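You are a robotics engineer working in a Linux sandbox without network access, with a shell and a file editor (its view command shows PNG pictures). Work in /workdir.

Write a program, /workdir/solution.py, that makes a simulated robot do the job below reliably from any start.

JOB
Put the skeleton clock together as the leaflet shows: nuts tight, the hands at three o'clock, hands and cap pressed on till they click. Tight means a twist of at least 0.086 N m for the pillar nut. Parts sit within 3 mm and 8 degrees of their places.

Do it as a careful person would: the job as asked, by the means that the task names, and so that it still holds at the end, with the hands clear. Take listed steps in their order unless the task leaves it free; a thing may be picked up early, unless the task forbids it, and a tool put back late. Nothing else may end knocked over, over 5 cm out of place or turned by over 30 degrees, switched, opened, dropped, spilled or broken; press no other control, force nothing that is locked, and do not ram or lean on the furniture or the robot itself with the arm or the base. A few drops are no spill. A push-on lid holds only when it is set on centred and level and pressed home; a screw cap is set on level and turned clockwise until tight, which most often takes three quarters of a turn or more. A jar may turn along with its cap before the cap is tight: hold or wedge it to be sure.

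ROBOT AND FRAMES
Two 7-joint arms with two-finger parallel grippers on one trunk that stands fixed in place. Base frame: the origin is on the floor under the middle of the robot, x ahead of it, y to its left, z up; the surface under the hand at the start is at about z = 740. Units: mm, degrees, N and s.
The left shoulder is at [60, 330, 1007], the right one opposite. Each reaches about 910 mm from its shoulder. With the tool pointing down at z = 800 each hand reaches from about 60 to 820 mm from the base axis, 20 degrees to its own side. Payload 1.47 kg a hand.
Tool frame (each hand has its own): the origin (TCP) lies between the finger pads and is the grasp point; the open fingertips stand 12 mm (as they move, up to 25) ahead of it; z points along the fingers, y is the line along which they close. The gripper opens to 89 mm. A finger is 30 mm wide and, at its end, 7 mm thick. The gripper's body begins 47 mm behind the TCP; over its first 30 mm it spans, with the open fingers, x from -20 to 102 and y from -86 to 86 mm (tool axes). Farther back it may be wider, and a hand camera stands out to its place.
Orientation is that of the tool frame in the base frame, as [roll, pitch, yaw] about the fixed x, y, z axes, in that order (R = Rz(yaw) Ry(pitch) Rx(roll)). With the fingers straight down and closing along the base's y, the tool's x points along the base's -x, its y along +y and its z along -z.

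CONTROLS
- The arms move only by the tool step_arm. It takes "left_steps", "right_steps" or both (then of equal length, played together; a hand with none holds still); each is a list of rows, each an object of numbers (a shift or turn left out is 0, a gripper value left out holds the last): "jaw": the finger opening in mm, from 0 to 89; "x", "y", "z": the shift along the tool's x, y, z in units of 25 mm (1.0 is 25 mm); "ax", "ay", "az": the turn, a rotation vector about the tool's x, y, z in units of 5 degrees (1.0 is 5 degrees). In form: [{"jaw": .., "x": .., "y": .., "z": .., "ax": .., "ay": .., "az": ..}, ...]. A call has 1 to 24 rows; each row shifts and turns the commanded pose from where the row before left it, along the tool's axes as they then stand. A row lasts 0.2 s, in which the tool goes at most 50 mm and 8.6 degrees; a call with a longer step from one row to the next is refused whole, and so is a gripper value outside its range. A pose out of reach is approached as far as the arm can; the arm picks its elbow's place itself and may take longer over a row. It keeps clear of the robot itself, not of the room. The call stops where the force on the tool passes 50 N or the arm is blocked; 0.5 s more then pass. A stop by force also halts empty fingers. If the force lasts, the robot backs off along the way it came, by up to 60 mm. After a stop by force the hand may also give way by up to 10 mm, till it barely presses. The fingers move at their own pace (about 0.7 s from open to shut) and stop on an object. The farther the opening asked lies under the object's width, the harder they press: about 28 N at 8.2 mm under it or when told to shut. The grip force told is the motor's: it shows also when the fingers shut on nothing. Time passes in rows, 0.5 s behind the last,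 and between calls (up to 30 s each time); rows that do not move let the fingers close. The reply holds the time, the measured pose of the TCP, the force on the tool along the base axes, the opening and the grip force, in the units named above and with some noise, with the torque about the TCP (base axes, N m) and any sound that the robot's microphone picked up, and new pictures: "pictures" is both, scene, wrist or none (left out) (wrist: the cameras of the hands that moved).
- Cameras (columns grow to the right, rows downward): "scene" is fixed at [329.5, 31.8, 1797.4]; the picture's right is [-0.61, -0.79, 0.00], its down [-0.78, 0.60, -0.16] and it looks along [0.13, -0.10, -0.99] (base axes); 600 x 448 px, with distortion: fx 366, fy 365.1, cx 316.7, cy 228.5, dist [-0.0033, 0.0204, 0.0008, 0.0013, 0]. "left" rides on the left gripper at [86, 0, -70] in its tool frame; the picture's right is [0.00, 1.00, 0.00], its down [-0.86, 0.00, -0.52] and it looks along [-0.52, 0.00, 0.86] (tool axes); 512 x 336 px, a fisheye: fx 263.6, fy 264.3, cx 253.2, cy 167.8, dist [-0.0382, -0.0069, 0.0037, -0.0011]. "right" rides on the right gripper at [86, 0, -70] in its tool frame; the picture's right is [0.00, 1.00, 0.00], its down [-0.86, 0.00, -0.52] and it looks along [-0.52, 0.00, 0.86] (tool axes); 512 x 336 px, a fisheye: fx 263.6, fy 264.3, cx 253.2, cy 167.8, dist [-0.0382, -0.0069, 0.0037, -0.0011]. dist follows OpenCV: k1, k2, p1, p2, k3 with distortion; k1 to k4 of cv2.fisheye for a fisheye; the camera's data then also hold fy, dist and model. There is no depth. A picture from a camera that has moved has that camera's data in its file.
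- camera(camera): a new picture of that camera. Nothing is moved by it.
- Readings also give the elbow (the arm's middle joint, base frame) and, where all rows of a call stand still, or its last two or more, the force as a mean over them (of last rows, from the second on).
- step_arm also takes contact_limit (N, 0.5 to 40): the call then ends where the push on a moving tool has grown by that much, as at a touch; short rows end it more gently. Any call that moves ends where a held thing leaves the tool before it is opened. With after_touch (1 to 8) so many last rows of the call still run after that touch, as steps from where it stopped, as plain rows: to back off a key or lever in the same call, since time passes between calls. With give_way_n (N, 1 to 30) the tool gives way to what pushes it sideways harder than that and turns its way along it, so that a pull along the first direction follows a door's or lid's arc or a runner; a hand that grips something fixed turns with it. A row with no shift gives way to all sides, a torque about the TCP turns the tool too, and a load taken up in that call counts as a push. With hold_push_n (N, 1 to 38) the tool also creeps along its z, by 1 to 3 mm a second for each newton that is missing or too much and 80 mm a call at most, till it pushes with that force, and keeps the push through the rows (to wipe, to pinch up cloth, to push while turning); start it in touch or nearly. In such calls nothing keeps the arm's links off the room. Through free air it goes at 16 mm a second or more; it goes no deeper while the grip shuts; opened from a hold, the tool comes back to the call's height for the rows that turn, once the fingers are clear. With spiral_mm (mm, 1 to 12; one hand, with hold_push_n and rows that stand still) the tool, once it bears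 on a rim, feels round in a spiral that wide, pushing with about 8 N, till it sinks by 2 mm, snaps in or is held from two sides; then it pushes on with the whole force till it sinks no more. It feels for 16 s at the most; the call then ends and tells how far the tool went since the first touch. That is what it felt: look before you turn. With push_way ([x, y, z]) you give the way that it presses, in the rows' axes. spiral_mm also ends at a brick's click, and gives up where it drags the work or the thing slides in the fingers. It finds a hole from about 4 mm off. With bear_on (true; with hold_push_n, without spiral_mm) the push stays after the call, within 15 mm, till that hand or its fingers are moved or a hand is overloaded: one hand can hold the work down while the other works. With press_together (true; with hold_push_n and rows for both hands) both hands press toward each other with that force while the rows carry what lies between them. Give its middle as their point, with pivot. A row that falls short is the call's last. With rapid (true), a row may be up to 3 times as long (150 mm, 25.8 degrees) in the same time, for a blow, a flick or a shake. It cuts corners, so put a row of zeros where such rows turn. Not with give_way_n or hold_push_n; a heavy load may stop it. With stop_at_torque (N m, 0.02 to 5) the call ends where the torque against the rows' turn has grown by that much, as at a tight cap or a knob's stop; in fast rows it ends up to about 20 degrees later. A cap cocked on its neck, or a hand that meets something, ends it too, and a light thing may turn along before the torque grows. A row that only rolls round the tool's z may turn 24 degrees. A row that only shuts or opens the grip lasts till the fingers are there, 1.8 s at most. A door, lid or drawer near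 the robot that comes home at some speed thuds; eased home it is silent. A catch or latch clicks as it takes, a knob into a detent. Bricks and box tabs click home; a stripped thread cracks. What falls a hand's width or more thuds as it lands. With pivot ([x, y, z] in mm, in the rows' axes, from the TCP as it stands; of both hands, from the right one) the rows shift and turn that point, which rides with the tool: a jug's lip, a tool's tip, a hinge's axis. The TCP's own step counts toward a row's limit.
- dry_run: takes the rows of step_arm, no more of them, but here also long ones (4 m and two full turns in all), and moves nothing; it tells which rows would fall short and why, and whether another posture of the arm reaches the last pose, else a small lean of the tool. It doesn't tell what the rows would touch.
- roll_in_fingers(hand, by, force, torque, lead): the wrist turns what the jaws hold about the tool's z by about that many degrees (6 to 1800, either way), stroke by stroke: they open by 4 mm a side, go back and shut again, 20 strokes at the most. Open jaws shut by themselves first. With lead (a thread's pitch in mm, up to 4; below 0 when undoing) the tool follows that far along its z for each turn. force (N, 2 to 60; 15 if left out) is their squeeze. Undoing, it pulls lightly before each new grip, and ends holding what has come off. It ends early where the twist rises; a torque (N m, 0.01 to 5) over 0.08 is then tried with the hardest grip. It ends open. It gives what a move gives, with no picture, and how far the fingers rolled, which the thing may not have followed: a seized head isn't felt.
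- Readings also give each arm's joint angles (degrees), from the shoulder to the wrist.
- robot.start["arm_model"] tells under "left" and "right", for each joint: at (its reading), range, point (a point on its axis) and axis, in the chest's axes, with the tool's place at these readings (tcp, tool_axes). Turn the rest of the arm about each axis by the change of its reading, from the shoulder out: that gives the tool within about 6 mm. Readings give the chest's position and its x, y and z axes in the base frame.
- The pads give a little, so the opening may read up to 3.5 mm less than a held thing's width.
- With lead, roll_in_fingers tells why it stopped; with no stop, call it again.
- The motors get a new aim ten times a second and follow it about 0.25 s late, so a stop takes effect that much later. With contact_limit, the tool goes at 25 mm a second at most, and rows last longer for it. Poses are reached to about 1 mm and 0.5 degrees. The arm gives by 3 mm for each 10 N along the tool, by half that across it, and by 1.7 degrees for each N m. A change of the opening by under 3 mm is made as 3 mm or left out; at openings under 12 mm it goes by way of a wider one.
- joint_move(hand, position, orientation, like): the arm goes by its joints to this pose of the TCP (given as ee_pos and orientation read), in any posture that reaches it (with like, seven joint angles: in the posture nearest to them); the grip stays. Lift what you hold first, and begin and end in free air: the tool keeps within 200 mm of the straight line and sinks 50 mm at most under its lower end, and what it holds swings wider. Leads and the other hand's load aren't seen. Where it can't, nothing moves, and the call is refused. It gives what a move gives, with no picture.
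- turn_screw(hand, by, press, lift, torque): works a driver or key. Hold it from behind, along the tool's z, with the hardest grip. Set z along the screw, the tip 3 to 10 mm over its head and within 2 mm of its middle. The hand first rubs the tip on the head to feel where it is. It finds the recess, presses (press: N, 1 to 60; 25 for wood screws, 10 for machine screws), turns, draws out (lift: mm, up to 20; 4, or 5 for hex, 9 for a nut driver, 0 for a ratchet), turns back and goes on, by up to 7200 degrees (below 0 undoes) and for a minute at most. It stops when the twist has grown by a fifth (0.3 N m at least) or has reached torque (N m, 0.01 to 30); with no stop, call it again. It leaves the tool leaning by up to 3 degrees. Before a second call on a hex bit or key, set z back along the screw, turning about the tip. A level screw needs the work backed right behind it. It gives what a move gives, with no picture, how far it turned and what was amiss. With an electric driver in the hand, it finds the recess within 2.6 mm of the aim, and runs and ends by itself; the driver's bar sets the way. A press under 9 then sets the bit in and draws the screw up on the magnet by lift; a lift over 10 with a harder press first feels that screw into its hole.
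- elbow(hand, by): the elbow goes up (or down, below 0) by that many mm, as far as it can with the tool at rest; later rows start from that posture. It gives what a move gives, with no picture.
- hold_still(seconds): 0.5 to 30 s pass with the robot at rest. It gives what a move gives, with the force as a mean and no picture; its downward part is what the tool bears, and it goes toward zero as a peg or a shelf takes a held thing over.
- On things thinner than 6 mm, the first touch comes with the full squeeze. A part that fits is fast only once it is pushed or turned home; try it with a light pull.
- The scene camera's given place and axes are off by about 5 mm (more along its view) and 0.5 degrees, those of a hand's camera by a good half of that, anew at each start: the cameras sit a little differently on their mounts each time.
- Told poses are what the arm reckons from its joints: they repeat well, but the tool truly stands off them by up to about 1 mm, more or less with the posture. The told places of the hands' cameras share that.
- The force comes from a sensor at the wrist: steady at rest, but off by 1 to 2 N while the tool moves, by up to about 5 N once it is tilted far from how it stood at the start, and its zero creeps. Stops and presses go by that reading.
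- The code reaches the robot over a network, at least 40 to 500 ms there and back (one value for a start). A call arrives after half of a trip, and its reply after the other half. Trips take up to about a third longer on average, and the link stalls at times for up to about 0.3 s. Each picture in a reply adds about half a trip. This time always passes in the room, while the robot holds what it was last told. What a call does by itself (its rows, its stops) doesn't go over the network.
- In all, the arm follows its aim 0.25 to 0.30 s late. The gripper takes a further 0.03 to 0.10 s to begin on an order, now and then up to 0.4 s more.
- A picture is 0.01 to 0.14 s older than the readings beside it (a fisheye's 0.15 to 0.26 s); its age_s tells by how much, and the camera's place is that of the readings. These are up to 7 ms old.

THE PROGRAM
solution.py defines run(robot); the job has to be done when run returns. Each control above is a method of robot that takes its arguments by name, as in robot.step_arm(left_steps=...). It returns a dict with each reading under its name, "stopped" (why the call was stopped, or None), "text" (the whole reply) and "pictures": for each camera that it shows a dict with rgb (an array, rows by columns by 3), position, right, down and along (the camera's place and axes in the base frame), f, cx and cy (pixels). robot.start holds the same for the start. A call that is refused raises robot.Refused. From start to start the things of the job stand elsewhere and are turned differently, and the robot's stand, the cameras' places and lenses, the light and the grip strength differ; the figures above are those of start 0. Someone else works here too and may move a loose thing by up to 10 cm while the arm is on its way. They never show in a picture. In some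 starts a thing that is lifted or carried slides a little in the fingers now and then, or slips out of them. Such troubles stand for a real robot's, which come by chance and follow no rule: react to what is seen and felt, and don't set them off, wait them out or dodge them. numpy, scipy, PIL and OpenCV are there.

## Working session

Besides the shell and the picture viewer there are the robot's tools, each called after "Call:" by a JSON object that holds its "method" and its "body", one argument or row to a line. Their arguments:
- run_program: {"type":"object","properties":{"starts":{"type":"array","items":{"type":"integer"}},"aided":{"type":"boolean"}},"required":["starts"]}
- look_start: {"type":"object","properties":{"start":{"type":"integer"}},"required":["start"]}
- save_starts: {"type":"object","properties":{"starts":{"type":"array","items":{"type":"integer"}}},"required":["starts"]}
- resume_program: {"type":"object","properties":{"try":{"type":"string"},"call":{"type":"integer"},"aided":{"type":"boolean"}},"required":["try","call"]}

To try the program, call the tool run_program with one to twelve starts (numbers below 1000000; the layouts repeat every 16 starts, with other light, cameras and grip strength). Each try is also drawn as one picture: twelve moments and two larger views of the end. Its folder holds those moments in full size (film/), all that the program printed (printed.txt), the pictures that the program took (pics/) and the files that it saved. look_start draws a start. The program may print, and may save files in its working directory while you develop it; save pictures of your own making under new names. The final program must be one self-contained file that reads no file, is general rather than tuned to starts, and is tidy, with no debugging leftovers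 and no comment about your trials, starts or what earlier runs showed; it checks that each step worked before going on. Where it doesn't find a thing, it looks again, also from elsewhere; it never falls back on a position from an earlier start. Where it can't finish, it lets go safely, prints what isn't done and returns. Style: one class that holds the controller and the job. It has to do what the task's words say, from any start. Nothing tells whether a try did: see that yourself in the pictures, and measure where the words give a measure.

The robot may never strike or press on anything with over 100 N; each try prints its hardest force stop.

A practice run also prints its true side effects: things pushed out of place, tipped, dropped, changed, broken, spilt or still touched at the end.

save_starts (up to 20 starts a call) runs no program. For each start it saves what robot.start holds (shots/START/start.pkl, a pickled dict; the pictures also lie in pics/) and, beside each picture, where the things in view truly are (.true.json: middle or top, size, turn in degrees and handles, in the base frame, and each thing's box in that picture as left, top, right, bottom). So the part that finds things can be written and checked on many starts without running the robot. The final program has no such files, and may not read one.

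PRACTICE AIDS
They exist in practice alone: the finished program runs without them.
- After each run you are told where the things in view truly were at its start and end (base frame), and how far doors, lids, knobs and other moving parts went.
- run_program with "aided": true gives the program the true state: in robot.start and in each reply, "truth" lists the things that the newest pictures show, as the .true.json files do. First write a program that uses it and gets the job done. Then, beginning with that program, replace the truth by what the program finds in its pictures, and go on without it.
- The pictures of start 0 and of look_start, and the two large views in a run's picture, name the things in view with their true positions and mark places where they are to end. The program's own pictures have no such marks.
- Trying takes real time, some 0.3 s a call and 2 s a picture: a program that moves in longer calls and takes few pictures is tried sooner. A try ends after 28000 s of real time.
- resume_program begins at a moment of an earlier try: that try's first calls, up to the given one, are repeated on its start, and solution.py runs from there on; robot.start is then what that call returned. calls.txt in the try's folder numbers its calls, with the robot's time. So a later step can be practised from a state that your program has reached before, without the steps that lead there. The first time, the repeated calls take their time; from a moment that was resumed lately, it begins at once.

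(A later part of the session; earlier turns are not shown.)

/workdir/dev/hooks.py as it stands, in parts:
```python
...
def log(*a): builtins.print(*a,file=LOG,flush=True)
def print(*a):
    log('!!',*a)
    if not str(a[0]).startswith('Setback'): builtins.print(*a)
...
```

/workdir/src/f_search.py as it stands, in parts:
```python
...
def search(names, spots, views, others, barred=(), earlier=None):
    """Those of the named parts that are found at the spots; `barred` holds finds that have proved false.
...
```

View /workdir/v/esc1.png

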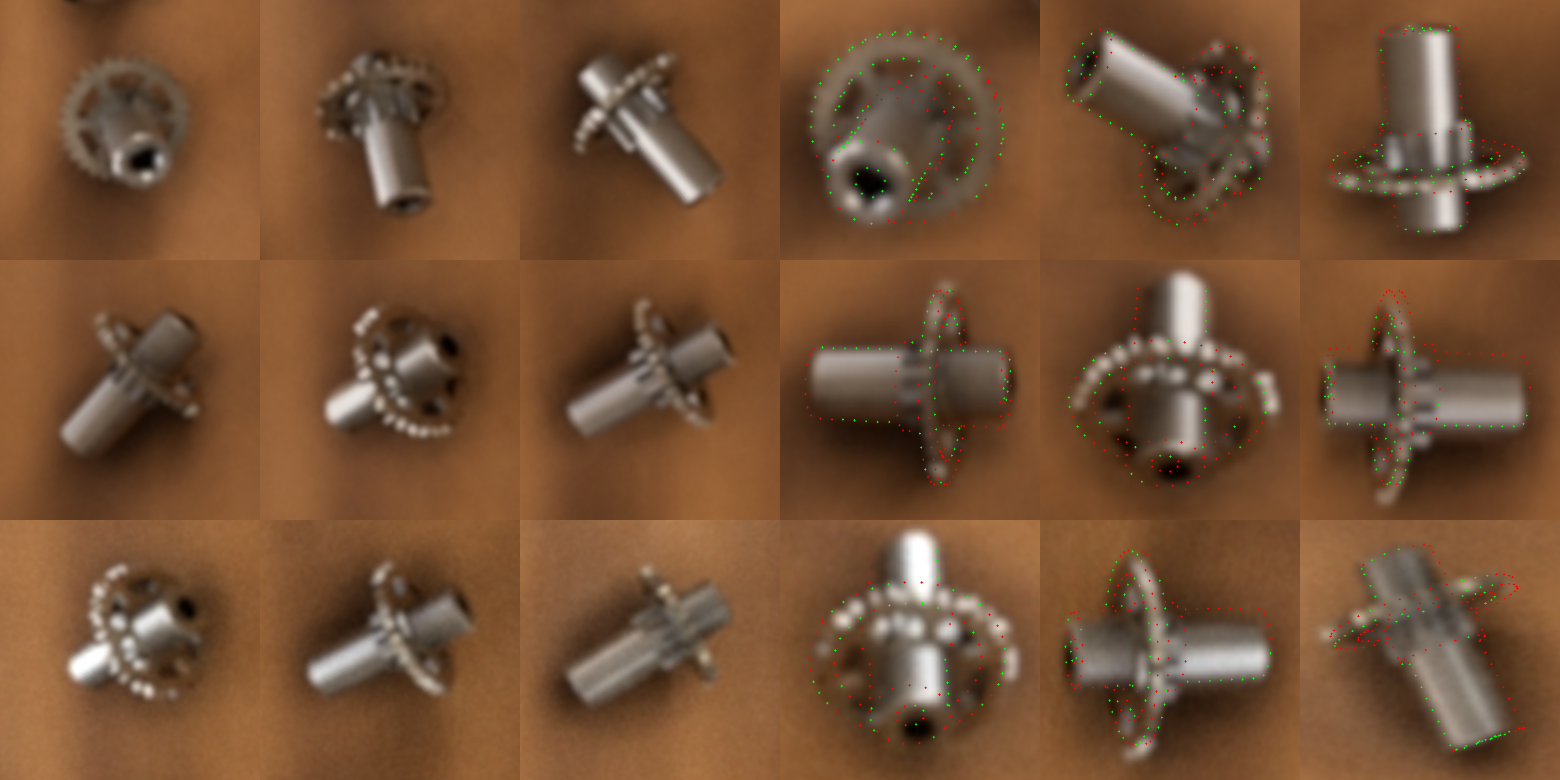

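```bash
cd /workdir; for s in 17 25 18; do echo "--- $s"; grep -n "== minute hand" -A60 runs/019_start$s/log.txt | grep -v "shove" | cut -c1-200 | tail -42; done
```

```text
--- 17
278-  place [ 747.9 -362.9  740.1] y75.4 t0.2 tool tilt 24 roll 3
279:== minute hand [c568 t1652 cpu92]
280-  examine minute hand [ 747.9 -362.3  740. ] y75.6 t0.0 s0.66 (err [-0. -0.  0.] y75.0 t0)
281-   -> right minute hand [ 747.3 -362.5  739.6] y75.4 t0.1 s0.63 (err [-1. -0. -0.] y75.0 t0) [c574 t1665 cpu94] J[-5, 50, 6, 68, -9, 62, 85] side -12 ez 1157
282-  grasp minute hand right w 13.4 jaw 29.4 tilt 0 roll -42 cost 0.0
283-    grasp c576 [ 0.  -0.3 -0. ] [0.  0.  0.6] s0.69 L239
284-   held 13.2 [ 0.2  0.2 -0.2] [-0.8  0.6 -0.2]
285-    line_up c584 [ 0.2 -0.3 -0.1] [ 0.  -0.  -0.3] s0.64 L152
286-    clock [588.2  50.2 739.6] y-89.0 t0.3 0.54 [([589.0, 50.0], -89.0)]
287-    slide to 10.0: 10.5 [ 0.  -0.5] [2.3 1.9 1.1]
288-    slide to -1.5: 0.5 [ 0.  -0.3] [1.9 1.  2.5]
289-    clock [588.   50.  739.7] y-89.1 t0.3 0.55 [([589.0, 50.0], -89.0)]
290-    confirm c591 skew 2.5 [0.5 0.2 0.5]
291-    slide to -3.5: 2.4 [-0.2  0.4] [-0.6  0.7  0.4]
302-    heard snap
305-    clock [588.1  50.2 739.7] y-88.8 t0.2 0.55 [([589.0, 50.0], -89.0)]
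306-    confirm c610 skew -3.7 [ 0.2  0.2 -0. ]
307-    slide to 1.0: 0.8 [-0.1 -0.9] [-0.2  0.7  0.1]
308-    clock [588.   50.2 739.7] y-88.9 t0.2 0.55 [([589.0, 50.0], -89.0)]
309-    confirm c617 skew -4.2 [ 0.2  0.3 -0.1]
310-  DONE minute hand [588.5  50.3 838.6] y-93.1 t0.0 s0.63 (err [-1.  1. -0.] y-94.0 t0) [c618 t1745 cpu96]
311-== centre cap [c618 t1745 cpu96]
312-  examine centre cap [ 519.7 -190.4  747.8] y0.0 t0.0 s0.56 (err [-0. -0. -1.] y155.0 t0)
313-   -> right centre cap [ 520.  -189.6  747.6] y-0.1 t0.0 s0.47 (err [-0.  0. -1.] y155.0 t0) [c624 t1759 cpu97] J[-4, 14, 22, 125, -12, 42, 90] side -26 ez 1280
314-  grasp centre cap right w 13.6 jaw 29.6 tilt 0 roll -2 cost 0.0
315-    grasp c626 [0.9 0.5 0. ] [0. 0. 0.] s0.42 L76
316-   held 13.9 [-0.8  0.  -0.5] [-0.4  0.4 -0.1]
317-    line_up c633 [-0.6 -0.5 -0.2] [-0.2  0.6 -0. ] s0.54 L137
318-    clock [589.1  50.4 739.8] y-89.4 t0.2 0.54 [([589.0, 50.0], -89.0)]
319-    slide to 1.0: 0.4 [-0.2 -0. ] [ 0.3  0.4 -0.1]
320-    slide to -1.5: 0.4 [-0.3 -0. ] [1.4 0.7 2.6]
321-    clock [588.8  50.6 739.7] y-89.3 t0.3 0.55 [([589.0, 50.0], -89.0)]
322-    confirm c640 skew 0.0 [-0.   0.1 -0.3]
323-    slide to -3.5: 2.7 [-0.   0.3] [-0.4  0.1  0.7]
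329-    heard snap
332-    clock [588.8  50.4 739.7] y-89.2 t0.3 0.55 [([589.0, 50.0], -89.0)]
333-    confirm c654 skew 0.0 [ 0.2  0.3 -1.3]
334-  DONE centre cap [589.1  50.2 846.4] y-88.7 t0.4 s0.47 (err [ 0.  0. -2.] y171.0 t0) [c655 t1813 cpu99]
335-!! The clock is put together.
336-  recover [c655 t1813 cpu99] [588.8  49.2 919.2] y31.0 t179.6 22.1 J[13, 44, 36, 69, -25, 74, 17] side -61 ez 1188 ["right joints allow a turn about the tool's z of: [170.0, -200.0]"]
337-    joints park [c656 t1817 cpu99] J[-18, -48, 14, 149, 10, 79, -11] side 72 ez 1240
338-end [c657 t1818 cpu99]
--- 25
334-  grasp minute hand right w 13.4 jaw 29.4 tilt 24 roll 18 cost 7.3
335-    grasp c694 [ 0.4  0.5 -0. ] [-0.   0.  -0.1] s0.76 L333
336-   held 13.2 [-0.2  0.1 -0.4] [ 0.2 -0.4 -0.1]
337-  place [ 699.2 -478.3  740. ] y-45.0 t0.1 tool tilt 24 roll 15
338:== minute hand [c704 t1873 cpu301]
339-  examine minute hand [ 698.6 -478.2  740. ] y-45.0 t0.0 s0.78 (err [2. 1. 0.] y-46.0 t0)
340-   -> right minute hand [ 697.5 -478.   739.6] y-46.4 t0.0 s0.63 (err [ 1.  0. -0.] y-46.0 t0) [c710 t1884 cpu303] J[6, 50, -27, 72, 20, 62, 71] side 54 ez 1160
341-  grasp minute hand right w 13.4 jaw 29.4 tilt 0 roll -93 cost 0.0
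342-    grasp c712 [-0.4 -0.6 -0. ] [ 0.  -0.   0.1] s0.76 L234
343-   held 13.2 [ 0.2 -0.2 -0.3] [ 0.2 -0.6  0.7]
344-    line_up c719 [-0.4  0.1 -0.1] [ 0.3 -0.6  0.5] s0.58 L135
345-    clock [541.6 -50.1 739.5] y88.2 t0.2 0.56 [([541.0, -51.0], 88.0)]
346-    slide to 10.0: 10.7 [-0.2 -0.3] [ 0.2  0.1 -1.1]
347-    slide to -1.5: 0.3 [0.2 0.1] [-0.8 -0.9  1.8]
348-    clock [541.3 -50.2 739.4] y88.2 t0.2 0.55 [([541.0, -51.0], 88.0)]
349-    confirm c726 skew 0.4 [-0.1  0.1  0.2]
350-    slide to -3.5: 2.9 [-0.   0.3] [ 0.3 -0.5  0.2]
355-    heard snap
358-    clock [541.3 -49.9 739.4] y88.2 t0.2 0.55 [([541.0, -51.0], 88.0)]
359-    confirm c739 skew 3.1 [-0.  -0.2 -0.7]
360-  DONE minute hand [541.1 -50.4 837.7] y91.3 t0.5 s0.63 (err [ 0.  1. -1.] y93.0 t0) [c740 t1933 cpu305]
361-== centre cap [c740 t1933 cpu305]
362-  examine centre cap [ 526.5 -377.6  739.5] y0.0 t0.0 s0.65 (err [ 0. -1. -1.] y-28.0 t0)
363-   -> right centre cap [ 526.8 -377.3  739.3] y0.0 t0.0 s0.61 (err [ 1. -0. -2.] y-28.0 t0) [c746 t1945 cpu306] J[-1, 12, -6, 128, 6, 40, -86] side 6 ez 1283
364-  grasp centre cap right w 13.6 jaw 29.6 tilt 0 roll 6 cost 0.0
365-    grasp c748 [ 0.5  0.2 -0. ] [-0.  0.  0.] s0.63 L104
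366-   held 14.1 [ 0.9 -1.  -0.1] [ 0.4 -0.2 -0.9]
367-    line_up c755 [ 0.   0.1 -0.3] [-0.3  1.  -0. ] s0.54 L132
368-    clock [541.5 -50.  739.5] y88.2 t0.2 0.55 [([541.0, -51.0], 88.0)]
369-    slide to 1.0: 0.7 [0.4 0.4] [ 0.4 -0.1 -1.2]
370-    slide to -1.5: 0.5 [0.5 0.4] [0.8 0.3 1.8]
371-    clock [541.4 -50.1 739.4] y88.4 t0.3 0.57 [([541.0, -51.0], 88.0)]
372-    confirm c762 skew 0.0 [ 0.3 -0.1 -0.6]
373-    slide to -3.5: 2.9 [ 0.3 -0. ] [ 0.2 -0.5 -0.2]
379-    heard snap
382-    clock [541.4 -50.1 739.4] y88.2 t0.2 0.57 [([541.0, -51.0], 88.0)]
383-    confirm c776 skew 0.0 [ 0.3  0.2 -1.4]
384-  DONE centre cap [541.4 -50.2 846. ] y88.5 t0.2 s0.61 (err [ 0.  1. -2.] y0.0 t0) [c777 t1991 cpu307]
385-!! The clock is put together.
386-  recover [c777 t1991 cpu307] [541.6 -50.1 919.1] y28.3 t179.7 22.0 J[32, 19, -2, 101, 1, 60, 1] side 2 ez 1268 ["right joints allow a turn about the tool's z of: [180.0, -180.0]"]
387-    joints park [c778 t1994 cpu307] J[16, -48, -12, 149, -9, 78, 9] side -62 ez 1241
388-end [c779 t1995 cpu307]
--- 18
264-   held 13.3 [-0.2  0.1 -0.3] [-1.6  0.9 -0.7]
265-    line_up c532 [-0.6  0.3 -0.1] [-1.2 -0.  -0.5] s0.68 L325
266-    clock [593.5 100.6 739.9] y-92.2 t0.0 0.60 [([595.0, 101.0], -92.0)]
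267-    slide to 10.0: 9.8 [-0.2  0.3] [-1.6  1.3 -0.9]
268-    slide to -1.5: 0.6 [0.1 0.6] [-3.8  4.2  2.5]
269-    clock [593.4 100.9 739.9] y-92.2 t0.1 0.64 [([595.0, 101.0], -92.0)]
270-    confirm c539 skew -3.4 [0.2 0.  0.6]
271-    slide to -3.5: 1.1 [-0.3 -0.6] [-1.8  1.1 -0.4]
284-    heard snap
287-    clock [593.6 101.1 739.8] y-92.1 t0.2 0.63 [([595.0, 101.0], -92.0)]
288-    confirm c560 skew -1.5 [ 0.1 -0.1 -0.4]
289-  DONE minute hand [593.8 100.7 838.4] y-93.6 t0.3 s0.80 (err [-0. -0. -0.] y-93.0 t0) [c561 t1607 cpu81]
290-== centre cap [c561 t1607 cpu81]
291-  examine centre cap [ 580.3 -226.5  739.9] y0.1 t0.0 s0.69 (err [ 0.  1. -1.] y-47.0 t0)
292-   -> left centre cap [ 578.4 -226.5  739.8] y0.2 t0.0 s0.76 (err [-2.  0. -1.] y-47.0 t0) [c567 t1620 cpu82] J[46, 57, 3, 58, -7, 53, 84] side 6 ez 1123
293-  grasp centre cap right w 13.6 jaw 29.6 tilt 0 roll 4 cost 0.0
294-    joints park [c568 t1626 cpu82] J[19, -48, -14, 149, -11, 78, 11] side 72 ez 1241
295-    grasp c571 [ 2.2 -0.1 -0. ] [-0.   0.   0.1] s0.65 L104
296-   held 14.0 [-0.3  0.5 -0.2] [ 0.2  0.3 -0.1]
297-    heard thud
298-    stop [c577 t1644 cpu82] stopped in row 1 (right hand): the held thing left the tool; the commanded pose is now the measured one [ 0.4  0.  -0.3]
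299-!! Setback: the centre cap slipped out of the fingers
300-  recover [c577 t1644 cpu82] [ 580.8 -218.6  909.8] y16.0 t179.7 0.0 J[6, 15, 6, 108, -2, 57, -2] side -7 ez 1277 ["right joints allow a turn about the tool's z of: [180.0, -180.0]", 'heard: thud'
301-== centre cap [c578 t1645 cpu82]
302-  examine centre cap [ 581.  -218.6  740. ] y1.1 t0.0 s0.76 (err [ -7. -72.  -8.] y-59.0 t180)
303-   -> right None [c584 t1658 cpu84] J[24, 22, -12, 113, 2, 44, 80] side 18 ez 1259
304-  examine centre cap [ 588.9 -146.4  760.3] y-157.5 t178.6 s0.56 (err [1. 1. 0.] y-59.0 t180)
305-   -> right centre cap [ 588.9 -146.9  759.5] y-157.5 t179.3 s0.46 (err [ 1.  0. -1.] y-59.0 t180) [c590 t1672 cpu85] J[-1, 27, 22, 106, -9, 48, -75] side -40 ez 1246
306-  grasp centre cap right w 13.6 jaw 29.6 tilt 60 roll 15 cost 35.0
307-    grasp c592 [0.6 0.3 0. ] [-0.  -0.  -0.7] s0.48 L120
308-   held 14.0 [ 0.6 -0.1 -0.5] [0.2 0.1 0.1]
309-  place [ 496.  -280.   761.9] y180.0 t80.1 tool tilt 40 roll -5
310-== centre cap [c602 t1712 cpu98]
311-  examine centre cap [ 496.3 -280.5  746.6] y180.0 t80.0 s0.46 (err [25. -4.  0.] y-91.0 t90)
312-   -> right centre cap [ 458.4 -277.7  747.9] y-1.1 t96.3 s0.45 (err [-1. -1.  0.] y-91.0 t90) [c608 t1725 cpu99] J[-12, 6, 18, 136, 2, 38, -83] side -7 ez 1293
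313-  grasp centre cap right w 13.6 jaw 29.6 tilt 12 roll -7 cost 14.8
314-    grasp c610 [ 0.8 -0.  -0. ] [-0. -0.  1.] s0.55 L102
315-   held 13.5 [ 0.3 -0.7  0. ] [ 0.5  0.2 -0.4]
316-  place [ 487.7 -305.   744.2] y-0.8 t24.0 tool tilt 60 roll -7
317-== centre cap [c620 t1752 cpu99]
318-  examine centre cap [ 488.  -304.7  740. ] y0.1 t0.0 s0.45 (err [ 2. -1. -1.] y-105.0 t0)
319-    joints relax [c621 t1756 cpu99] J[96, 65, -114, 174, -51, -69, 75] side 254 ez 1151
```

```bash
cd /workdir; for f in runs/018_start*/log.txt runs/019_start{17,18,21,23,25}/log.txt; do echo "--- $f"; awk '/^== (hour hand|minute hand)/{on=1} /^== centre cap/{on=0} on' $f | grep -E "confirm c[0-9]+ skew|DONE|shove|snap" | sed 's/    //' | cut -c1-110 | awk '/shove/{n++; if(n==1)print; last=$0; next} {if(n>1)print last; n=0; print}' ; done | head -150
```

```text
--- runs/018_start10/log.txt
confirm c117 skew -1.3 [-0.5  0.3 -1.3]
shove [622.3 158.  873.7] y-26.8 t179.9 [-1.4  1.3  3.4] 7.9
shove [622.  158.  873.3] y-26.8 t178.8 [-3.   1.6 22.8] 8.5
heard snap
shove [622.1 158.  872.5] y-27.2 t178.3 [-2.6  1.7 23.9] 4.9
shove [622.5 158.  872.6] y-27.2 t179.4 [ 2.2  0.6 -2. ] 4.9
confirm c133 skew -0.3 [-0.2  0.1 -1.7]
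  DONE minute hand [622.  157.8 837.4] y-87.4 t0.0 s0.73 (err [-0. -1. -1.] y-87.0 t0) [c134 t297 cpu37]
--- runs/018_start6/log.txt
confirm c115 skew -2.4 [-0.3 -0.1  0.6]
shove [668.4 147.4 873.2] y31.4 t179.8 [-1.   0.1  3.4] 8.1
shove [667.8 147.3 872.6] y31.4 t178.2 [-3.9  1.1 32.6] 5.1
heard snap
shove [667.7 147.5 871.9] y31.4 t178.2 [-3.4  0.3 33.9] 5.1
shove [668.2 147.3 871.8] y31.4 t179.9 [ 3.2 -0.5 -0.8] 4.9
confirm c135 skew 2.7 [ 0.2  0.1 -0.8]
  DONE minute hand [668.  147.2 837.9] y94.1 t0.2 s0.65 (err [ 1.  1. -1.] y94.0 t0) [c136 t294 cpu62]
--- runs/019_start17/log.txt
confirm c534 skew 1.8 [ 0.3 -0.4  0.3]
shove [589.2  50.7 864.5] y60.9 t179.6 [-1.4 -0.3  2.4] 7.9
shove [589.   50.7 864.1] y60.9 t179.1 [-3.2 -2.4 14.9] 8.4
heard snap
shove [588.6  50.5 863.4] y60.9 t178.9 [-2.4 -1.2 16.4] 8.4
shove [588.7  50.4 864.2] y60.9 t179.7 [-0.3  0.3 -0.6] 7.9
confirm c548 skew 2.6 [-0.   0.1 -0.7]
  DONE hour hand [588.5  50.3 828.5] y-86.5 t0.3 s0.70 (err [-0.  1. -1.] y-87.0 t0) [c549 t1610 cpu90]
confirm c591 skew 2.5 [0.5 0.2 0.5]
shove [588.4  50.  873.8] y150.9 t179.5 [-0.1  0.7  3.5] 7.9
shove [588.2  50.  873.4] y150.8 t178.6 [-2.5 -1.7 29.8] 5.2
heard snap
shove [588.   50.2 872.5] y150.8 t178.3 [-1.2  0.1 32.1] 5.2
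shove [588.5  50.4 872.6] y151.0 t179.8 [ 3.   4.7 -2.8] 4.8
confirm c610 skew -3.7 [ 0.2  0.2 -0. ]
confirm c617 skew -4.2 [ 0.2  0.3 -0.1]
  DONE minute hand [588.5  50.3 838.6] y-93.1 t0.0 s0.63 (err [-1.  1. -0.] y-94.0 t0) [c618 t1745 cpu96]
--- runs/019_start18/log.txt
confirm c496 skew 0.1 [0.1 0.1 1.4]
shove [593.9 100.4 863.6] y-62.3 t179.9 [-2.6  1.6  3.8] 8.1
shove [594.  100.1 862.8] y-62.5 t178.7 [-5.   2.7 35.6] 5.2
heard snap
shove [594.  100.2 862.3] y-62.5 t178.6 [-4.   2.7 36.7] 5.2
shove [594.5 100.2 862.4] y-62.4 t179.8 [ 2.4 -1.4 -3.2] 4.7
confirm c516 skew 0.4 [ 0.1 -0.1  0.4]
  DONE hour hand [593.6 100.6 829.9] y-91.8 t0.2 s0.74 (err [-1. -0.  0.] y-92.0 t0) [c517 t1525 cpu77]
confirm c539 skew -3.4 [0.2 0.  0.6]
shove [593.5 100.1 872.6] y-92.5 t179.6 [-3.   1.8  2. ] 8.1
shove [593.2 100.  872.3] y-92.5 t178.0 [-4.   2.2 37.7] 5.2
heard snap
shove [593.3 100.2 871.2] y-92.5 t178.1 [-5.4  3.2 41.4] 5.2
shove [593.8 100.  871.4] y-92.6 t179.7 [ 1.4 -0.8 -3.4] 4.7
confirm c560 skew -1.5 [ 0.1 -0.1 -0.4]
  DONE minute hand [593.8 100.7 838.4] y-93.6 t0.3 s0.80 (err [-0. -0. -0.] y-93.0 t0) [c561 t1607 cpu81]
--- runs/019_start21/log.txt
confirm c633 skew 0.8 [ 0.1 -0.5  0.9]
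shove [648.6  66.1 864.5] y-119.3 t179.8 [-0.4 -0.2  4.3] 8.2
shove [648.8  66.1 863.8] y-119.3 t178.4 [-3.1  1.5 35.2] 5.1
heard snap
shove [648.9  66.3 863.2] y-119.3 t178.3 [-2.6  1.1 37.9] 5.1
shove [649.3  66.  863.2] y-119.3 t179.6 [ 3.  -1.9 -1.1] 4.7
confirm c654 skew 1.0 [-0.1 -0.4 -0.3]
  DONE hour hand [648.5  65.4 829. ] y-88.2 t0.2 s0.63 (err [-1.  1. -1.] y-88.0 t0) [c655 t1690 cpu92]
confirm c701 skew -3.1 [ 0.6 -0.1  1.1]
shove [649.   65.9 873.7] y-29.2 t179.8 [-1.3 -0.3  3.5] 7.4
shove [648.7  66.2 872.9] y-29.2 t178.7 [-1.8  0.6 23.6] 8.2
heard snap
shove [648.2  66.3 872. ] y-29.2 t178.8 [-4.7  1.5 26.9] 8.6
shove [648.   66.  872.4] y-29.2 t179.8 [-0.6 -0.4  0.5] 7.4
confirm c718 skew 0.4 [ 0.3 -0.4 -0.8]
  DONE minute hand [649.4  65.3 837.9] y-88.6 t0.4 s0.60 (err [ 0.  0. -1.] y-89.0 t0) [c719 t1817 cpu99]
--- runs/019_start23/log.txt
confirm c545 skew 0.6 [ 0.5 -0.2  1.1]
shove [589.9  48.8 864.5] y-104.7 t179.9 [-1.2  0.2  5.8] 7.9
shove [589.6  48.9 863.8] y-104.7 t178.7 [-2.4  0.6 31.1] 4.8
heard snap
shove [589.4  48.9 862.9] y-104.6 t178.5 [-1.9  0.5 33.5] 4.8
shove [589.8  48.7 863. ] y-104.7 t179.7 [ 1.4 -1.7 -0.5] 4.8
confirm c564 skew 0.4 [ 0.2  0.  -0.2]
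  DONE hour hand [589.4  49.3 829.2] y-89.3 t0.1 s0.70 (err [-0. -0. -1.] y-89.0 t0) [c565 t1462 cpu90]
confirm c605 skew -0.8 [-0.1 -0.2  0.5]
shove [590.3  49.4 873.7] y-29.2 t179.9 [-1.4  0.5  5.8] 7.9
shove [590.2  49.5 873.3] y-29.2 t179.4 [-2.5  0.7 16.5] 7.9
heard snap
shove [589.7  49.7 872.3] y-29.2 t179.2 [-1.6  0.5 18.6] 7.9
shove [589.7  49.4 873.4] y-29.2 t179.8 [ 0.4 -0.4  1. ] 8.4
confirm c619 skew -1.0 [ 0.6 -0.1 -0.2]
  DONE minute hand [590.5  49.3 838.6] y-90.2 t0.3 s0.68 (err [ 0. -1. -0.] y-90.0 t0) [c620 t1558 cpu98]
--- runs/019_start25/log.txt
confirm c669 skew 1.7 [0.5 0.3 0.4]
shove [541.5 -50.  864.7] y-62.0 t179.7 [-0.4 -0.9  2.2] 7.9
shove [541.5 -50.3 864.2] y-62.0 t178.9 [-3.  -1.8 23.5] 7.9
heard snap
shove [541.  -50.6 863.4] y-62.0 t178.7 [-2.3 -2.3 25.8] 8.4
shove [540.9 -50.9 864.6] y-62.0 t179.8 [ 0.4 -0.4 -1.1] 7.9
confirm c685 skew 2.2 [ 0.4 -0.1 -0.6]
  DONE hour hand [541.5 -50.7 828.5] y90.0 t0.1 s0.70 (err [ 0. -0. -1.] y89.0 t0) [c686 t1836 cpu299]
confirm c726 skew 0.4 [-0.1  0.1  0.2]
shove [541.4 -50.1 873.9] y27.9 t179.6 [ 0.4 -0.3  3.8] 7.7
shove [541.4 -50.1 873.6] y27.9 t179.4 [-3.2 -2.1 14.3] 7.7
heard snap
shove [540.8 -50.1 872.4] y28.3 t179.3 [-1.7 -1.9 15.3] 7.7
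shove [540.9 -50.  873.5] y28.4 t179.9 [ 0.5 -0.1 -0.8] 7.7
confirm c739 skew 3.1 [-0.  -0.2 -0.7]
  DONE minute hand [541.1 -50.4 837.7] y91.3 t0.5 s0.63 (err [ 0.  1. -1.] y93.0 t0) [c740 t1933 cpu305]
```

```bash
cd /workdir; grep -h -c "held " runs/01[5-9]_start*/log.txt | paste -sd+ | bc; grep "slipped\|shifted" runs/01[2-9]_start*/log.txt | cut -c1-150; echo; grep -h "  grasp " runs/01[5-9]_start*/log.txt | grep -v "grasp c[0-9]" | awk '{print $2,$3}' | sort | uniq -c; cat dev/x4.py; cat dev/sum.sh
```

```text
runs/012_start2/log.txt:!! Setback: the spring barrel slipped out of the fingers
runs/013_start2/log.txt:!! Setback: the copper wheel slipped out of the fingers
runs/013_start2/log.txt:!! Setback: the copper wheel slipped out of the fingers
runs/013_start5/log.txt:!! Setback: the spring barrel slipped out of the fingers
runs/013_start6/log.txt:!! Setback: the escape wheel slipped out of the fingers
runs/015_start0/log.txt:!! Setback: the blued anchor slipped out of the fingers
runs/015_start0/log.txt:!! Setback: the pillar nut has shifted in the fingers
runs/015_start2/log.txt:!! Setback: the escape wheel slipped out of the fingers
runs/015_start2/log.txt:!! Setback: the blued anchor slipped out of the fingers
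runs/015_start2/log.txt:!! Setback: the blued anchor slipped out of the fingers
runs/015_start2/log.txt:!! Setback: the blued anchor slipped out of the fingers
runs/015_start2/log.txt:!! Setback: the blued anchor slipped out of the fingers
runs/015_start2/log.txt:!! Setback: the pillar nut slipped out of the fingers
runs/015_start5/log.txt:!! Setback: the pillar nut slipped out of the fingers
runs/015_start6/log.txt:!! Setback: the pillar nut slipped out of the fingers
runs/015_start6/log.txt:!! Setback: the pillar nut slipped out of the fingers
runs/015_start7/log.txt:!! Setback: the minute hand has shifted in the fingers
runs/015_start8/log.txt:!! Setback: the pillar nut has shifted in the fingers
runs/015_start9/log.txt:!! Setback: the copper wheel slipped out of the fingers
runs/018_start6/log.txt:!! Setback: the hour hand slipped out of the fingers
runs/019_start16/log.txt:!! Setback: the spring barrel slipped out of the fingers
runs/019_start18/log.txt:!! Setback: the centre cap slipped out of the fingers
runs/019_start21/log.txt:!! Setback: the centre cap slipped out of the fingers
runs/019_start25/log.txt:!! Setback: the blued anchor slipped out of the fingers
runs/019_start25/log.txt:!! Setback: the front plate slipped out of the fingers
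runs/019_start26/log.txt:!! Setback: the spring barrel slipped out of the fingers

     32 blued anchor
     14 centre cap
      2 clock left
     24 copper wheel
      6 enamel dial
     30 escape wheel
     16 front plate
     26 great wheel
      9 hour hand
      7 hour wheel
     28 minute hand
    104 pillar nut
      6 small wheel
     31 spring barrel
ORDER=[STEPS[13],STEPS[14],STEPS[12]]
STEPS=ORDER+[s for s in STEPS if not any(s is o for o in ORDER)]
def _stop(s,st,part,plan):
    if st.name=='hour hand': raise Abort()
hook('insert',before=_stop)
LIMIT.setbacks=4
#!/bin/sh
# sum.sh NNN : setbacks and ends of a batch
cd /workdir/runs; for d in $1_start*; do echo "# $d"; awk '/^== /{n=$2" "$3" "$4} /^!! /{print "  ",n,":",substr($0,4,150)} /^Traceback/{print "   CRASH"} /^end/{print "  ",$0}' $d/log.txt; donebash: bc: command not found
```

```bash
cd /workdir; ls runs/019_start18; tail -30 runs/019_start18/printed.txt; grep -n "held \|line_up" runs/019_start{18,21}/log.txt | awk '{print}' | cut -c1-130 | grep line_up | head -60
```

```text
calls.txt
film
film.png
log.txt
pics
printed.txt
shots.pkl
solution.py
states.pkl
The clock is put together.
[c667 t1841 cpu101] setbacks 1
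runs/019_start18/log.txt:43:    line_up c108 [0.2 0.4 0.3] [-0.5  0.5  0. ] s0.57 L469
runs/019_start18/log.txt:57:    line_up c137 [0.9 0.6 0.2] [ 0.4 -1.3 -0.1] s0.54 L428
runs/019_start18/log.txt:71:    line_up c167 [-0.3  0.7  0.4] [0.1 0.5 0. ] s0.61 L330
runs/019_start18/log.txt:85:    line_up c196 [-0.  -0.1  0. ] [ 0.1 -0.6 -0. ] s0.63 L171
runs/019_start18/log.txt:100:    line_up c229 [-0.4 -0.   0.4] [-0.1  0.1 -0.1] s0.47 L255
runs/019_start18/log.txt:116:    line_up c260 [-0.5 -0.  -0.3] [ 0.   0.3 -0. ] s0.43 L1389
runs/019_start18/log.txt:129:    line_up c283 [-0.3  0.1  0.1] [ 0.1  0.4 -0. ] s0.75 L180
runs/019_start18/log.txt:152:    line_up c326 [-0.3  0.5 -0.2] [0.6 0.  0. ] s0.79 L201
runs/019_start18/log.txt:173:    line_up c365 [-0.8  0.5  0.1] [0.5 0.3 0. ] s0.62 L201
runs/019_start18/log.txt:194:    line_up c405 [-0.2 -0.1 -0.2] [-0.3  0.2  0. ] s0.54 L142
runs/019_start18/log.txt:208:    line_up c434 [-0.2 -0.2  0.1] [-0.9 -1.   0.1] s0.48 L292
runs/019_start18/log.txt:222:    line_up c463 [-0.5 -0.4 -0. ] [-0.1  0.6 -0.2] s0.67 L1123
runs/019_start18/log.txt:235:    line_up c488 [-0.2  0.1  0.3] [-0.5 -0.1  0.5] s0.68 L304
runs/019_start18/log.txt:265:    line_up c532 [-0.6  0.3 -0.1] [-1.2 -0.  -0.5] s0.68 L325
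runs/019_start18/log.txt:324:    line_up c637 [-0.4 -0.4 -0.2] [-0.3  0.4 -0. ] s0.52 L132
runs/019_start21/log.txt:49:    line_up c134 [-0.9  0.6 -0. ] [-0.2  0.6  0. ] s0.44 L462
runs/019_start21/log.txt:72:    line_up c185 [0.1 0.  0.2] [0.1 0.6 0. ] s0.44 L448
runs/019_start21/log.txt:86:    line_up c215 [ 0.2 -0.5  0.5] [-0.1  0.2  0. ] s0.47 L323
runs/019_start21/log.txt:100:    line_up c244 [-0.1  0.2 -0. ] [-0.5 -0.4 -0. ] s0.61 L175
runs/019_start21/log.txt:114:    line_up c273 [-0.3 -0.2 -0. ] [-0.7 -0.2  2.2] s0.41 L213
runs/019_start21/log.txt:133:    line_up c310 [-0.4  0.1 -0.6] [ 0.2  0.4 -0.3] s0.40 L1388
runs/019_start21/log.txt:155:    line_up c355 [-0.   0.2 -0.1] [ 0.1  1.2 -0. ] s0.70 L179
runs/019_start21/log.txt:179:    line_up c400 [-0.  -0.3 -0.3] [-0.5  0.2  0. ] s0.64 L182
runs/019_start21/log.txt:211:    line_up c466 [ 0.3  0.2 -0.1] [ 0.9  0.4 -0. ] s0.61 L198
runs/019_start21/log.txt:233:    line_up c509 [ 0.2  0.2 -0.3] [-0.3 -0.2  0. ] s0.61 L133
runs/019_start21/log.txt:255:    line_up c558 [ 0.1  0.3 -0. ] [-0.5  0.1 -0. ] s0.46 L277
runs/019_start21/log.txt:269:    line_up c587 [-0.1  0.7 -0.4] [ 0.2 -0.   0.3] s0.79 L1103
runs/019_start21/log.txt:289:    line_up c626 [-0.2  0.4  0.5] [ 1.2 -0.2 -0.6] s0.61 L307
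runs/019_start21/log.txt:330:    line_up c694 [-0.9  0.   0.1] [ 0.3  0.9 -1.5] s0.53 L418
runs/019_start21/log.txt:390:    line_up c811 [-0.1  0.2 -0.2] [ 0.3  0.4 -0. ] s0.46 L135
```

```bash
cd /workdir; cat > dev/slips.py <<'E'
import glob,re,sys,numpy as np
for f in sorted(glob.glob('/workdir/runs/0*/log.txt')):
    L=open(f).read().split('\n');clock=None;ex=None
    for i,l in enumerate(L):
        m=re.search(r'clock \[\s*([-\d.]+)\s+([-\d.]+)',l)
        if m: clock=np.array([float(m[1]),float(m[2])])
        m=re.search(r'-> \w+ .*?\[\s*([-\d.]+)\s+([-\d.]+).*\[c\d+ t(\d+)',l)
        if m: ex=np.array([float(m[1]),float(m[2])]);t0=int(m[3])
        if 'slipped' in l:
            r=next((k for k in L[i:i+4] if 'recover' in k),None)
            if not r: continue
            m=re.search(r't(\d+) cpu\d+\] \[\s*([-\d.]+)\s+([-\d.]+)\s+([-\d.]+)',r);p=np.array([float(m[k]) for k in (2,3,4)])
            nx=next((k for k in L[i:i+12] if 'examine' in k),'');e=re.search(r'\(err.*',nx)
            print(f.split('/')[3],l[16:32],'z',p[2],'from pick %.0f'%np.linalg.norm(p[:2]-ex),'to clock %.0f'%np.linalg.norm(p[:2]-clock),'dt',int(m[1])-t0,e and e[0])
E
python dev/slips.py
```

```text
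012_start2 spring barrel sl z 814.2 from pick 196 to clock 451 dt 15 (err [-15. -15.  -0.] y-78.0 t0)
013_start2 copper wheel sli z 825.6 from pick 1 to clock 335 dt 14 (err [-1.  1.  1.] y-176.0 t0)
013_start2 copper wheel sli z 910.2 from pick 0 to clock 336 dt 15 (err [-6.  5.  4.] y-160.0 t56)
013_start5 spring barrel sl z 812.2 from pick 7 to clock 165 dt 13 None
013_start6 escape wheel sli z 909.5 from pick 1 to clock 394 dt 20 (err [-82. -77.   7.] y-65.0 t69)
015_start0 blued anchor sli z 910.8 from pick 1 to clock 42 dt 16 (err [ 1.  1. -0.] y-84.0 t0)
015_start2 escape wheel sli z 950.2 from pick 95 to clock 89 dt 15 (err [ 75. -11.  60.] y-157.0 t69)
015_start2 blued anchor sli z 829.2 from pick 76 to clock 346 dt 17 (err [ -7. -32.  10.] y93.0 t90)
015_start2 blued anchor sli z 796.1 from pick 38 to clock 307 dt 16 (err [-1. -3.  1.] y92.0 t90)
015_start2 blued anchor sli z 830.9 from pick 38 to clock 306 dt 17 (err [-27.  12.   0.] y-93.0 t90)
015_start2 blued anchor sli z 830.0 from pick 46 to clock 324 dt 18 (err [ 30. -24.   1.] y103.0 t90)
015_start5 pillar nut slipp z 909.5 from pick 97 to clock 95 dt 14 (err [ 47. -24.  11.] y157.0 t90)
015_start6 pillar nut slipp z 782.4 from pick 205 to clock 368 dt 17 (err [ 1.  1. -0.] y-51.0 t0)
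015_start9 copper wheel sli z 819.7 from pick 3 to clock 419 dt 14 (err [ 1.  1. -3.] y68.0 t1)
018_start6 hour hand slippe z 795.9 from pick 156 to clock 320 dt 21 (err [-4. 32.  0.] y162.0 t0)
019_start16 spring barrel sl z 948.5 from pick 1 to clock 362 dt 18 (err [ 15. -20.  -0.] y42.0 t0)
019_start18 centre cap slipp z 909.8 from pick 8 to clock 320 dt 24 (err [ -7. -72.  -8.] y-59.0 t180)
019_start21 centre cap slipp z 909.3 from pick 145 to clock 157 dt 21 (err [-55.  -5.  -1.] y172.0 t90)
019_start25 blued anchor sli z 786.2 from pick 12 to clock 259 dt 18 (err [-2.  1.  1.] y3.0 t90)
019_start25 front plate slip z 909.7 from pick 38 to clock 267 dt 14 (err [13. -4.  0.] y-94.0 t0)
019_start26 spring barrel sl z 921.6 from pick 407 to clock 36 dt 26 (err [-0.  1. -1.] y144.0 t0)
```

```bash
cd /workdir; sed -n 36,75p runs/019_start26/log.txt | cut -c1-220; grep -n "slipped" -A14 runs/019_start25/log.txt | cut -c1-200 | tail -18
```

```text
== spring barrel [c90 t202 cpu38]
  examine spring barrel [ 398.1 -204.3  740. ] y23.0 t0.0 s0.46 (err [ 0.  1. -0.] y110.0 t0)
   -> right spring barrel [ 397.8 -204.9  739.7] y-1.1 t0.0 s0.53 (err [-0.  0. -1.] y110.0 t0) [c96 t214 cpu41] J[7, -9, 15, 150, -1, 38, 82] side 12 ez 1304
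  grasp spring barrel left w 12 jaw 28 tilt 0 roll -3 cost 0.0
    joints park [c97 t219 cpu41] J[14, -48, -10, 149, -8, 78, 8] side -54 ez 1242
    grasp c100 [ 0.1  0.5 -0. ] [ 0.   0.  -3.6] s0.52 L497
   held 12.0 [-0.1  0.3 -0.3] [-0.2  0.  -0.4]
    heard thud
    stop [c106 t240 cpu41] stopped in row 15 (left hand): the held thing left the tool; the commanded pose is now the measured one [ 0.1  0.2 -0.5]
!! Setback: the spring barrel slipped out of the fingers
  recover [c106 t240 cpu41] [585.7 156.3 921.6] y-11.8 t179.6 0.0 J[7, 19, 13, 101, -5, 61, 10] side 17 ez 1268 ["left joints allow a turn about the tool's z of: [220.0, -170.0]", 'heard: thud', 'stopped in row 15 (left 
== spring barrel [c107 t241 cpu41]
  examine spring barrel [585.6 156.6 758.5] y47.9 t0.0 s0.53 (err [-0.  1. -1.] y144.0 t0)
    joints relax [c110 t247 cpu41] J[17, -6, 1, 140, -11, 16, 90] side -0 ez 1304
   -> left spring barrel [587.1 156.8 759. ] y48.5 t0.0 s0.61 (err [ 1.  1. -0.] y144.0 t0) [c116 t260 cpu41] J[-8, 9, 27, 144, 9, -3, -91] side 16 ez 1288
  grasp spring barrel left w 12 jaw 28 tilt 0 roll 7 cost 0.0
    joints relax [c117 t262 cpu42] J[-15, -7, 34, 139, 22, 17, -99] side -21 ez 1303
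    grasp c120 [-0.3 -0.1  0. ] [-0.1  0.1 -0.4] s0.63 L433
   held 12.0 [ 0.2 -0.3 -1.1] [ 0.2  0.2 -0.3]
    line_up c127 [-0.   0.1  0.1] [-0.4  0.3 -0. ] s0.51 L499
    clock [622.4 158.4 740.3] y-87.1 t0.1 0.59 [([622.0, 158.0], -87.0)]
    slide to 34.7: 34.2 [ 0.5 -0. ] [ 0.1  0.3 -1.8]
    slide to -1.5: 0.1 [-0.2 -0. ] [-0.1  0.3  0.5]
    clock [622.7 158.3 740.2] y-87.1 t0.0 0.59 [([622.0, 158.0], -87.0)]
    confirm c134 skew 0.0 [0.3 0.3 0.8]
    slide to -3.5: 0.6 [-0.   0.2] [0.  0.5 0.3]
  DONE spring barrel [586.6 156.6 760.2] y-86.0 t0.9 s0.61 (err [ 1. -0.  1.] y144.0 t0) [c140 t305 cpu42]
== great wheel [c140 t305 cpu42]
  examine great wheel [767.3 156.1 740.4] y-0.2 t0.0 s0.72 (err [0. 0. 1.] y80.0 t0)
   -> left great wheel [767.4 155.9 740.5] y-1.4 t0.1 s0.75 (err [ 0. -0.  1.] y80.0 t0) [c147 t319 cpu46] J[2, 56, 25, 54, -18, 67, -72] side 35 ez 1132
  grasp great wheel left w 12.0 jaw 28.0 tilt 12 roll 6 cost 1.5
    grasp c149 [0.  0.2 0.1] [ 0.   0.1 -3.1] s0.72 L547
   held 12.0 [ 0.   0.1 -0.5] [ 0.5  0.5 -0.3]
  place [422.6 169.9 740. ] y-23.0 t0.3 tool tilt 12 roll -7
== great wheel [c159 t351 cpu47]
  examine great wheel [422.7 169.3 740. ] y-23.0 t0.0 s0.75 (err [ 1. -1.  1.] y58.0 t0)
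   -> left great wheel [422.5 169.5 740.1] y-23.1 t0.0 s0.49 (err [ 0. -0.  1.] y58.0 t0) [c165 t363 cpu50] J[8, -2, 17, 143, -4, 39, 84] side -3 ez 1302
  grasp great wheel left w 12 jaw 28 tilt 0 roll 1 cost 0.0
    grasp c167 [ 0.5 -0.3  0.1] [-0.   0.1 -0.7] s0.42 L539
   held 12.0 [-0.2 -0.1 -0.3] [ 0.5  0.2 -0.5]
119-  grasp blued anchor right w 12.0 jaw 28.0 tilt 19 roll 6 cost 13.3
120-    grasp c267 [ 1.4  0.3 -0. ] [-0.  -0.  -0.3] s0.41 L311
--
156:!! Setback: the front plate slipped out of the fingers
157-  recover [c346 t724 cpu99] [645.  196.4 909.7] y-3.4 t179.7 0.0 J[-5, 29, 23, 89, -12, 64, 17] side 38 ez 1238 ["left joints allow a turn about the tool's z of: [210.0, -170.0]", 'stopped in row 
158-== front plate [c347 t725 cpu99]
159-  examine front plate [683.9 193.9 751.8] y-93.6 t0.0 s0.63 (err [13. -4.  0.] y-94.0 t0)
160-   -> left None [c353 t736 cpu184] J[-10, 45, 38, 73, -24, 70, -66] side 66 ez 1184
161-  examine front plate [820.1 113.4 798.4] y0.5 t62.0 s0.62 (err [133. -73.  54.] y-94.0 t0)
162-   -> left None [c359 t777 cpu206] J[9, 49, 9, 56, -11, 56, 84] side 14 ez 1159
163-  examine front plate [702.1 163.1 794. ] y86.5 t110.2 s0.51 (err [  2. -29.  20.] y-94.0 t0)
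164-   -> left None [c365 t810 cpu273] J[-6, 47, 38, 64, -25, 76, -66] side 60 ez 1176
165-    joints relax [c372 t850 cpu273] J[-86, -4, 101, 130, -14, 20, 29] side -16 ez 1299
166-    joints park [c384 t870 cpu273] J[-20, -49, 15, 149, 11, 79, -12] side -77 ez 1239
167-stock [c409 t903 cpu279] 
168-     clock [541.5 -49.2 739.6] y87.7 t0.0 s0.58 
169-     peg board [ 668.1 -254.2  739.7] y0.1 t0.3 s0.77 
170-     rack [607.2 200.5 739.9] y-3.7 t0.0 s0.46 
```

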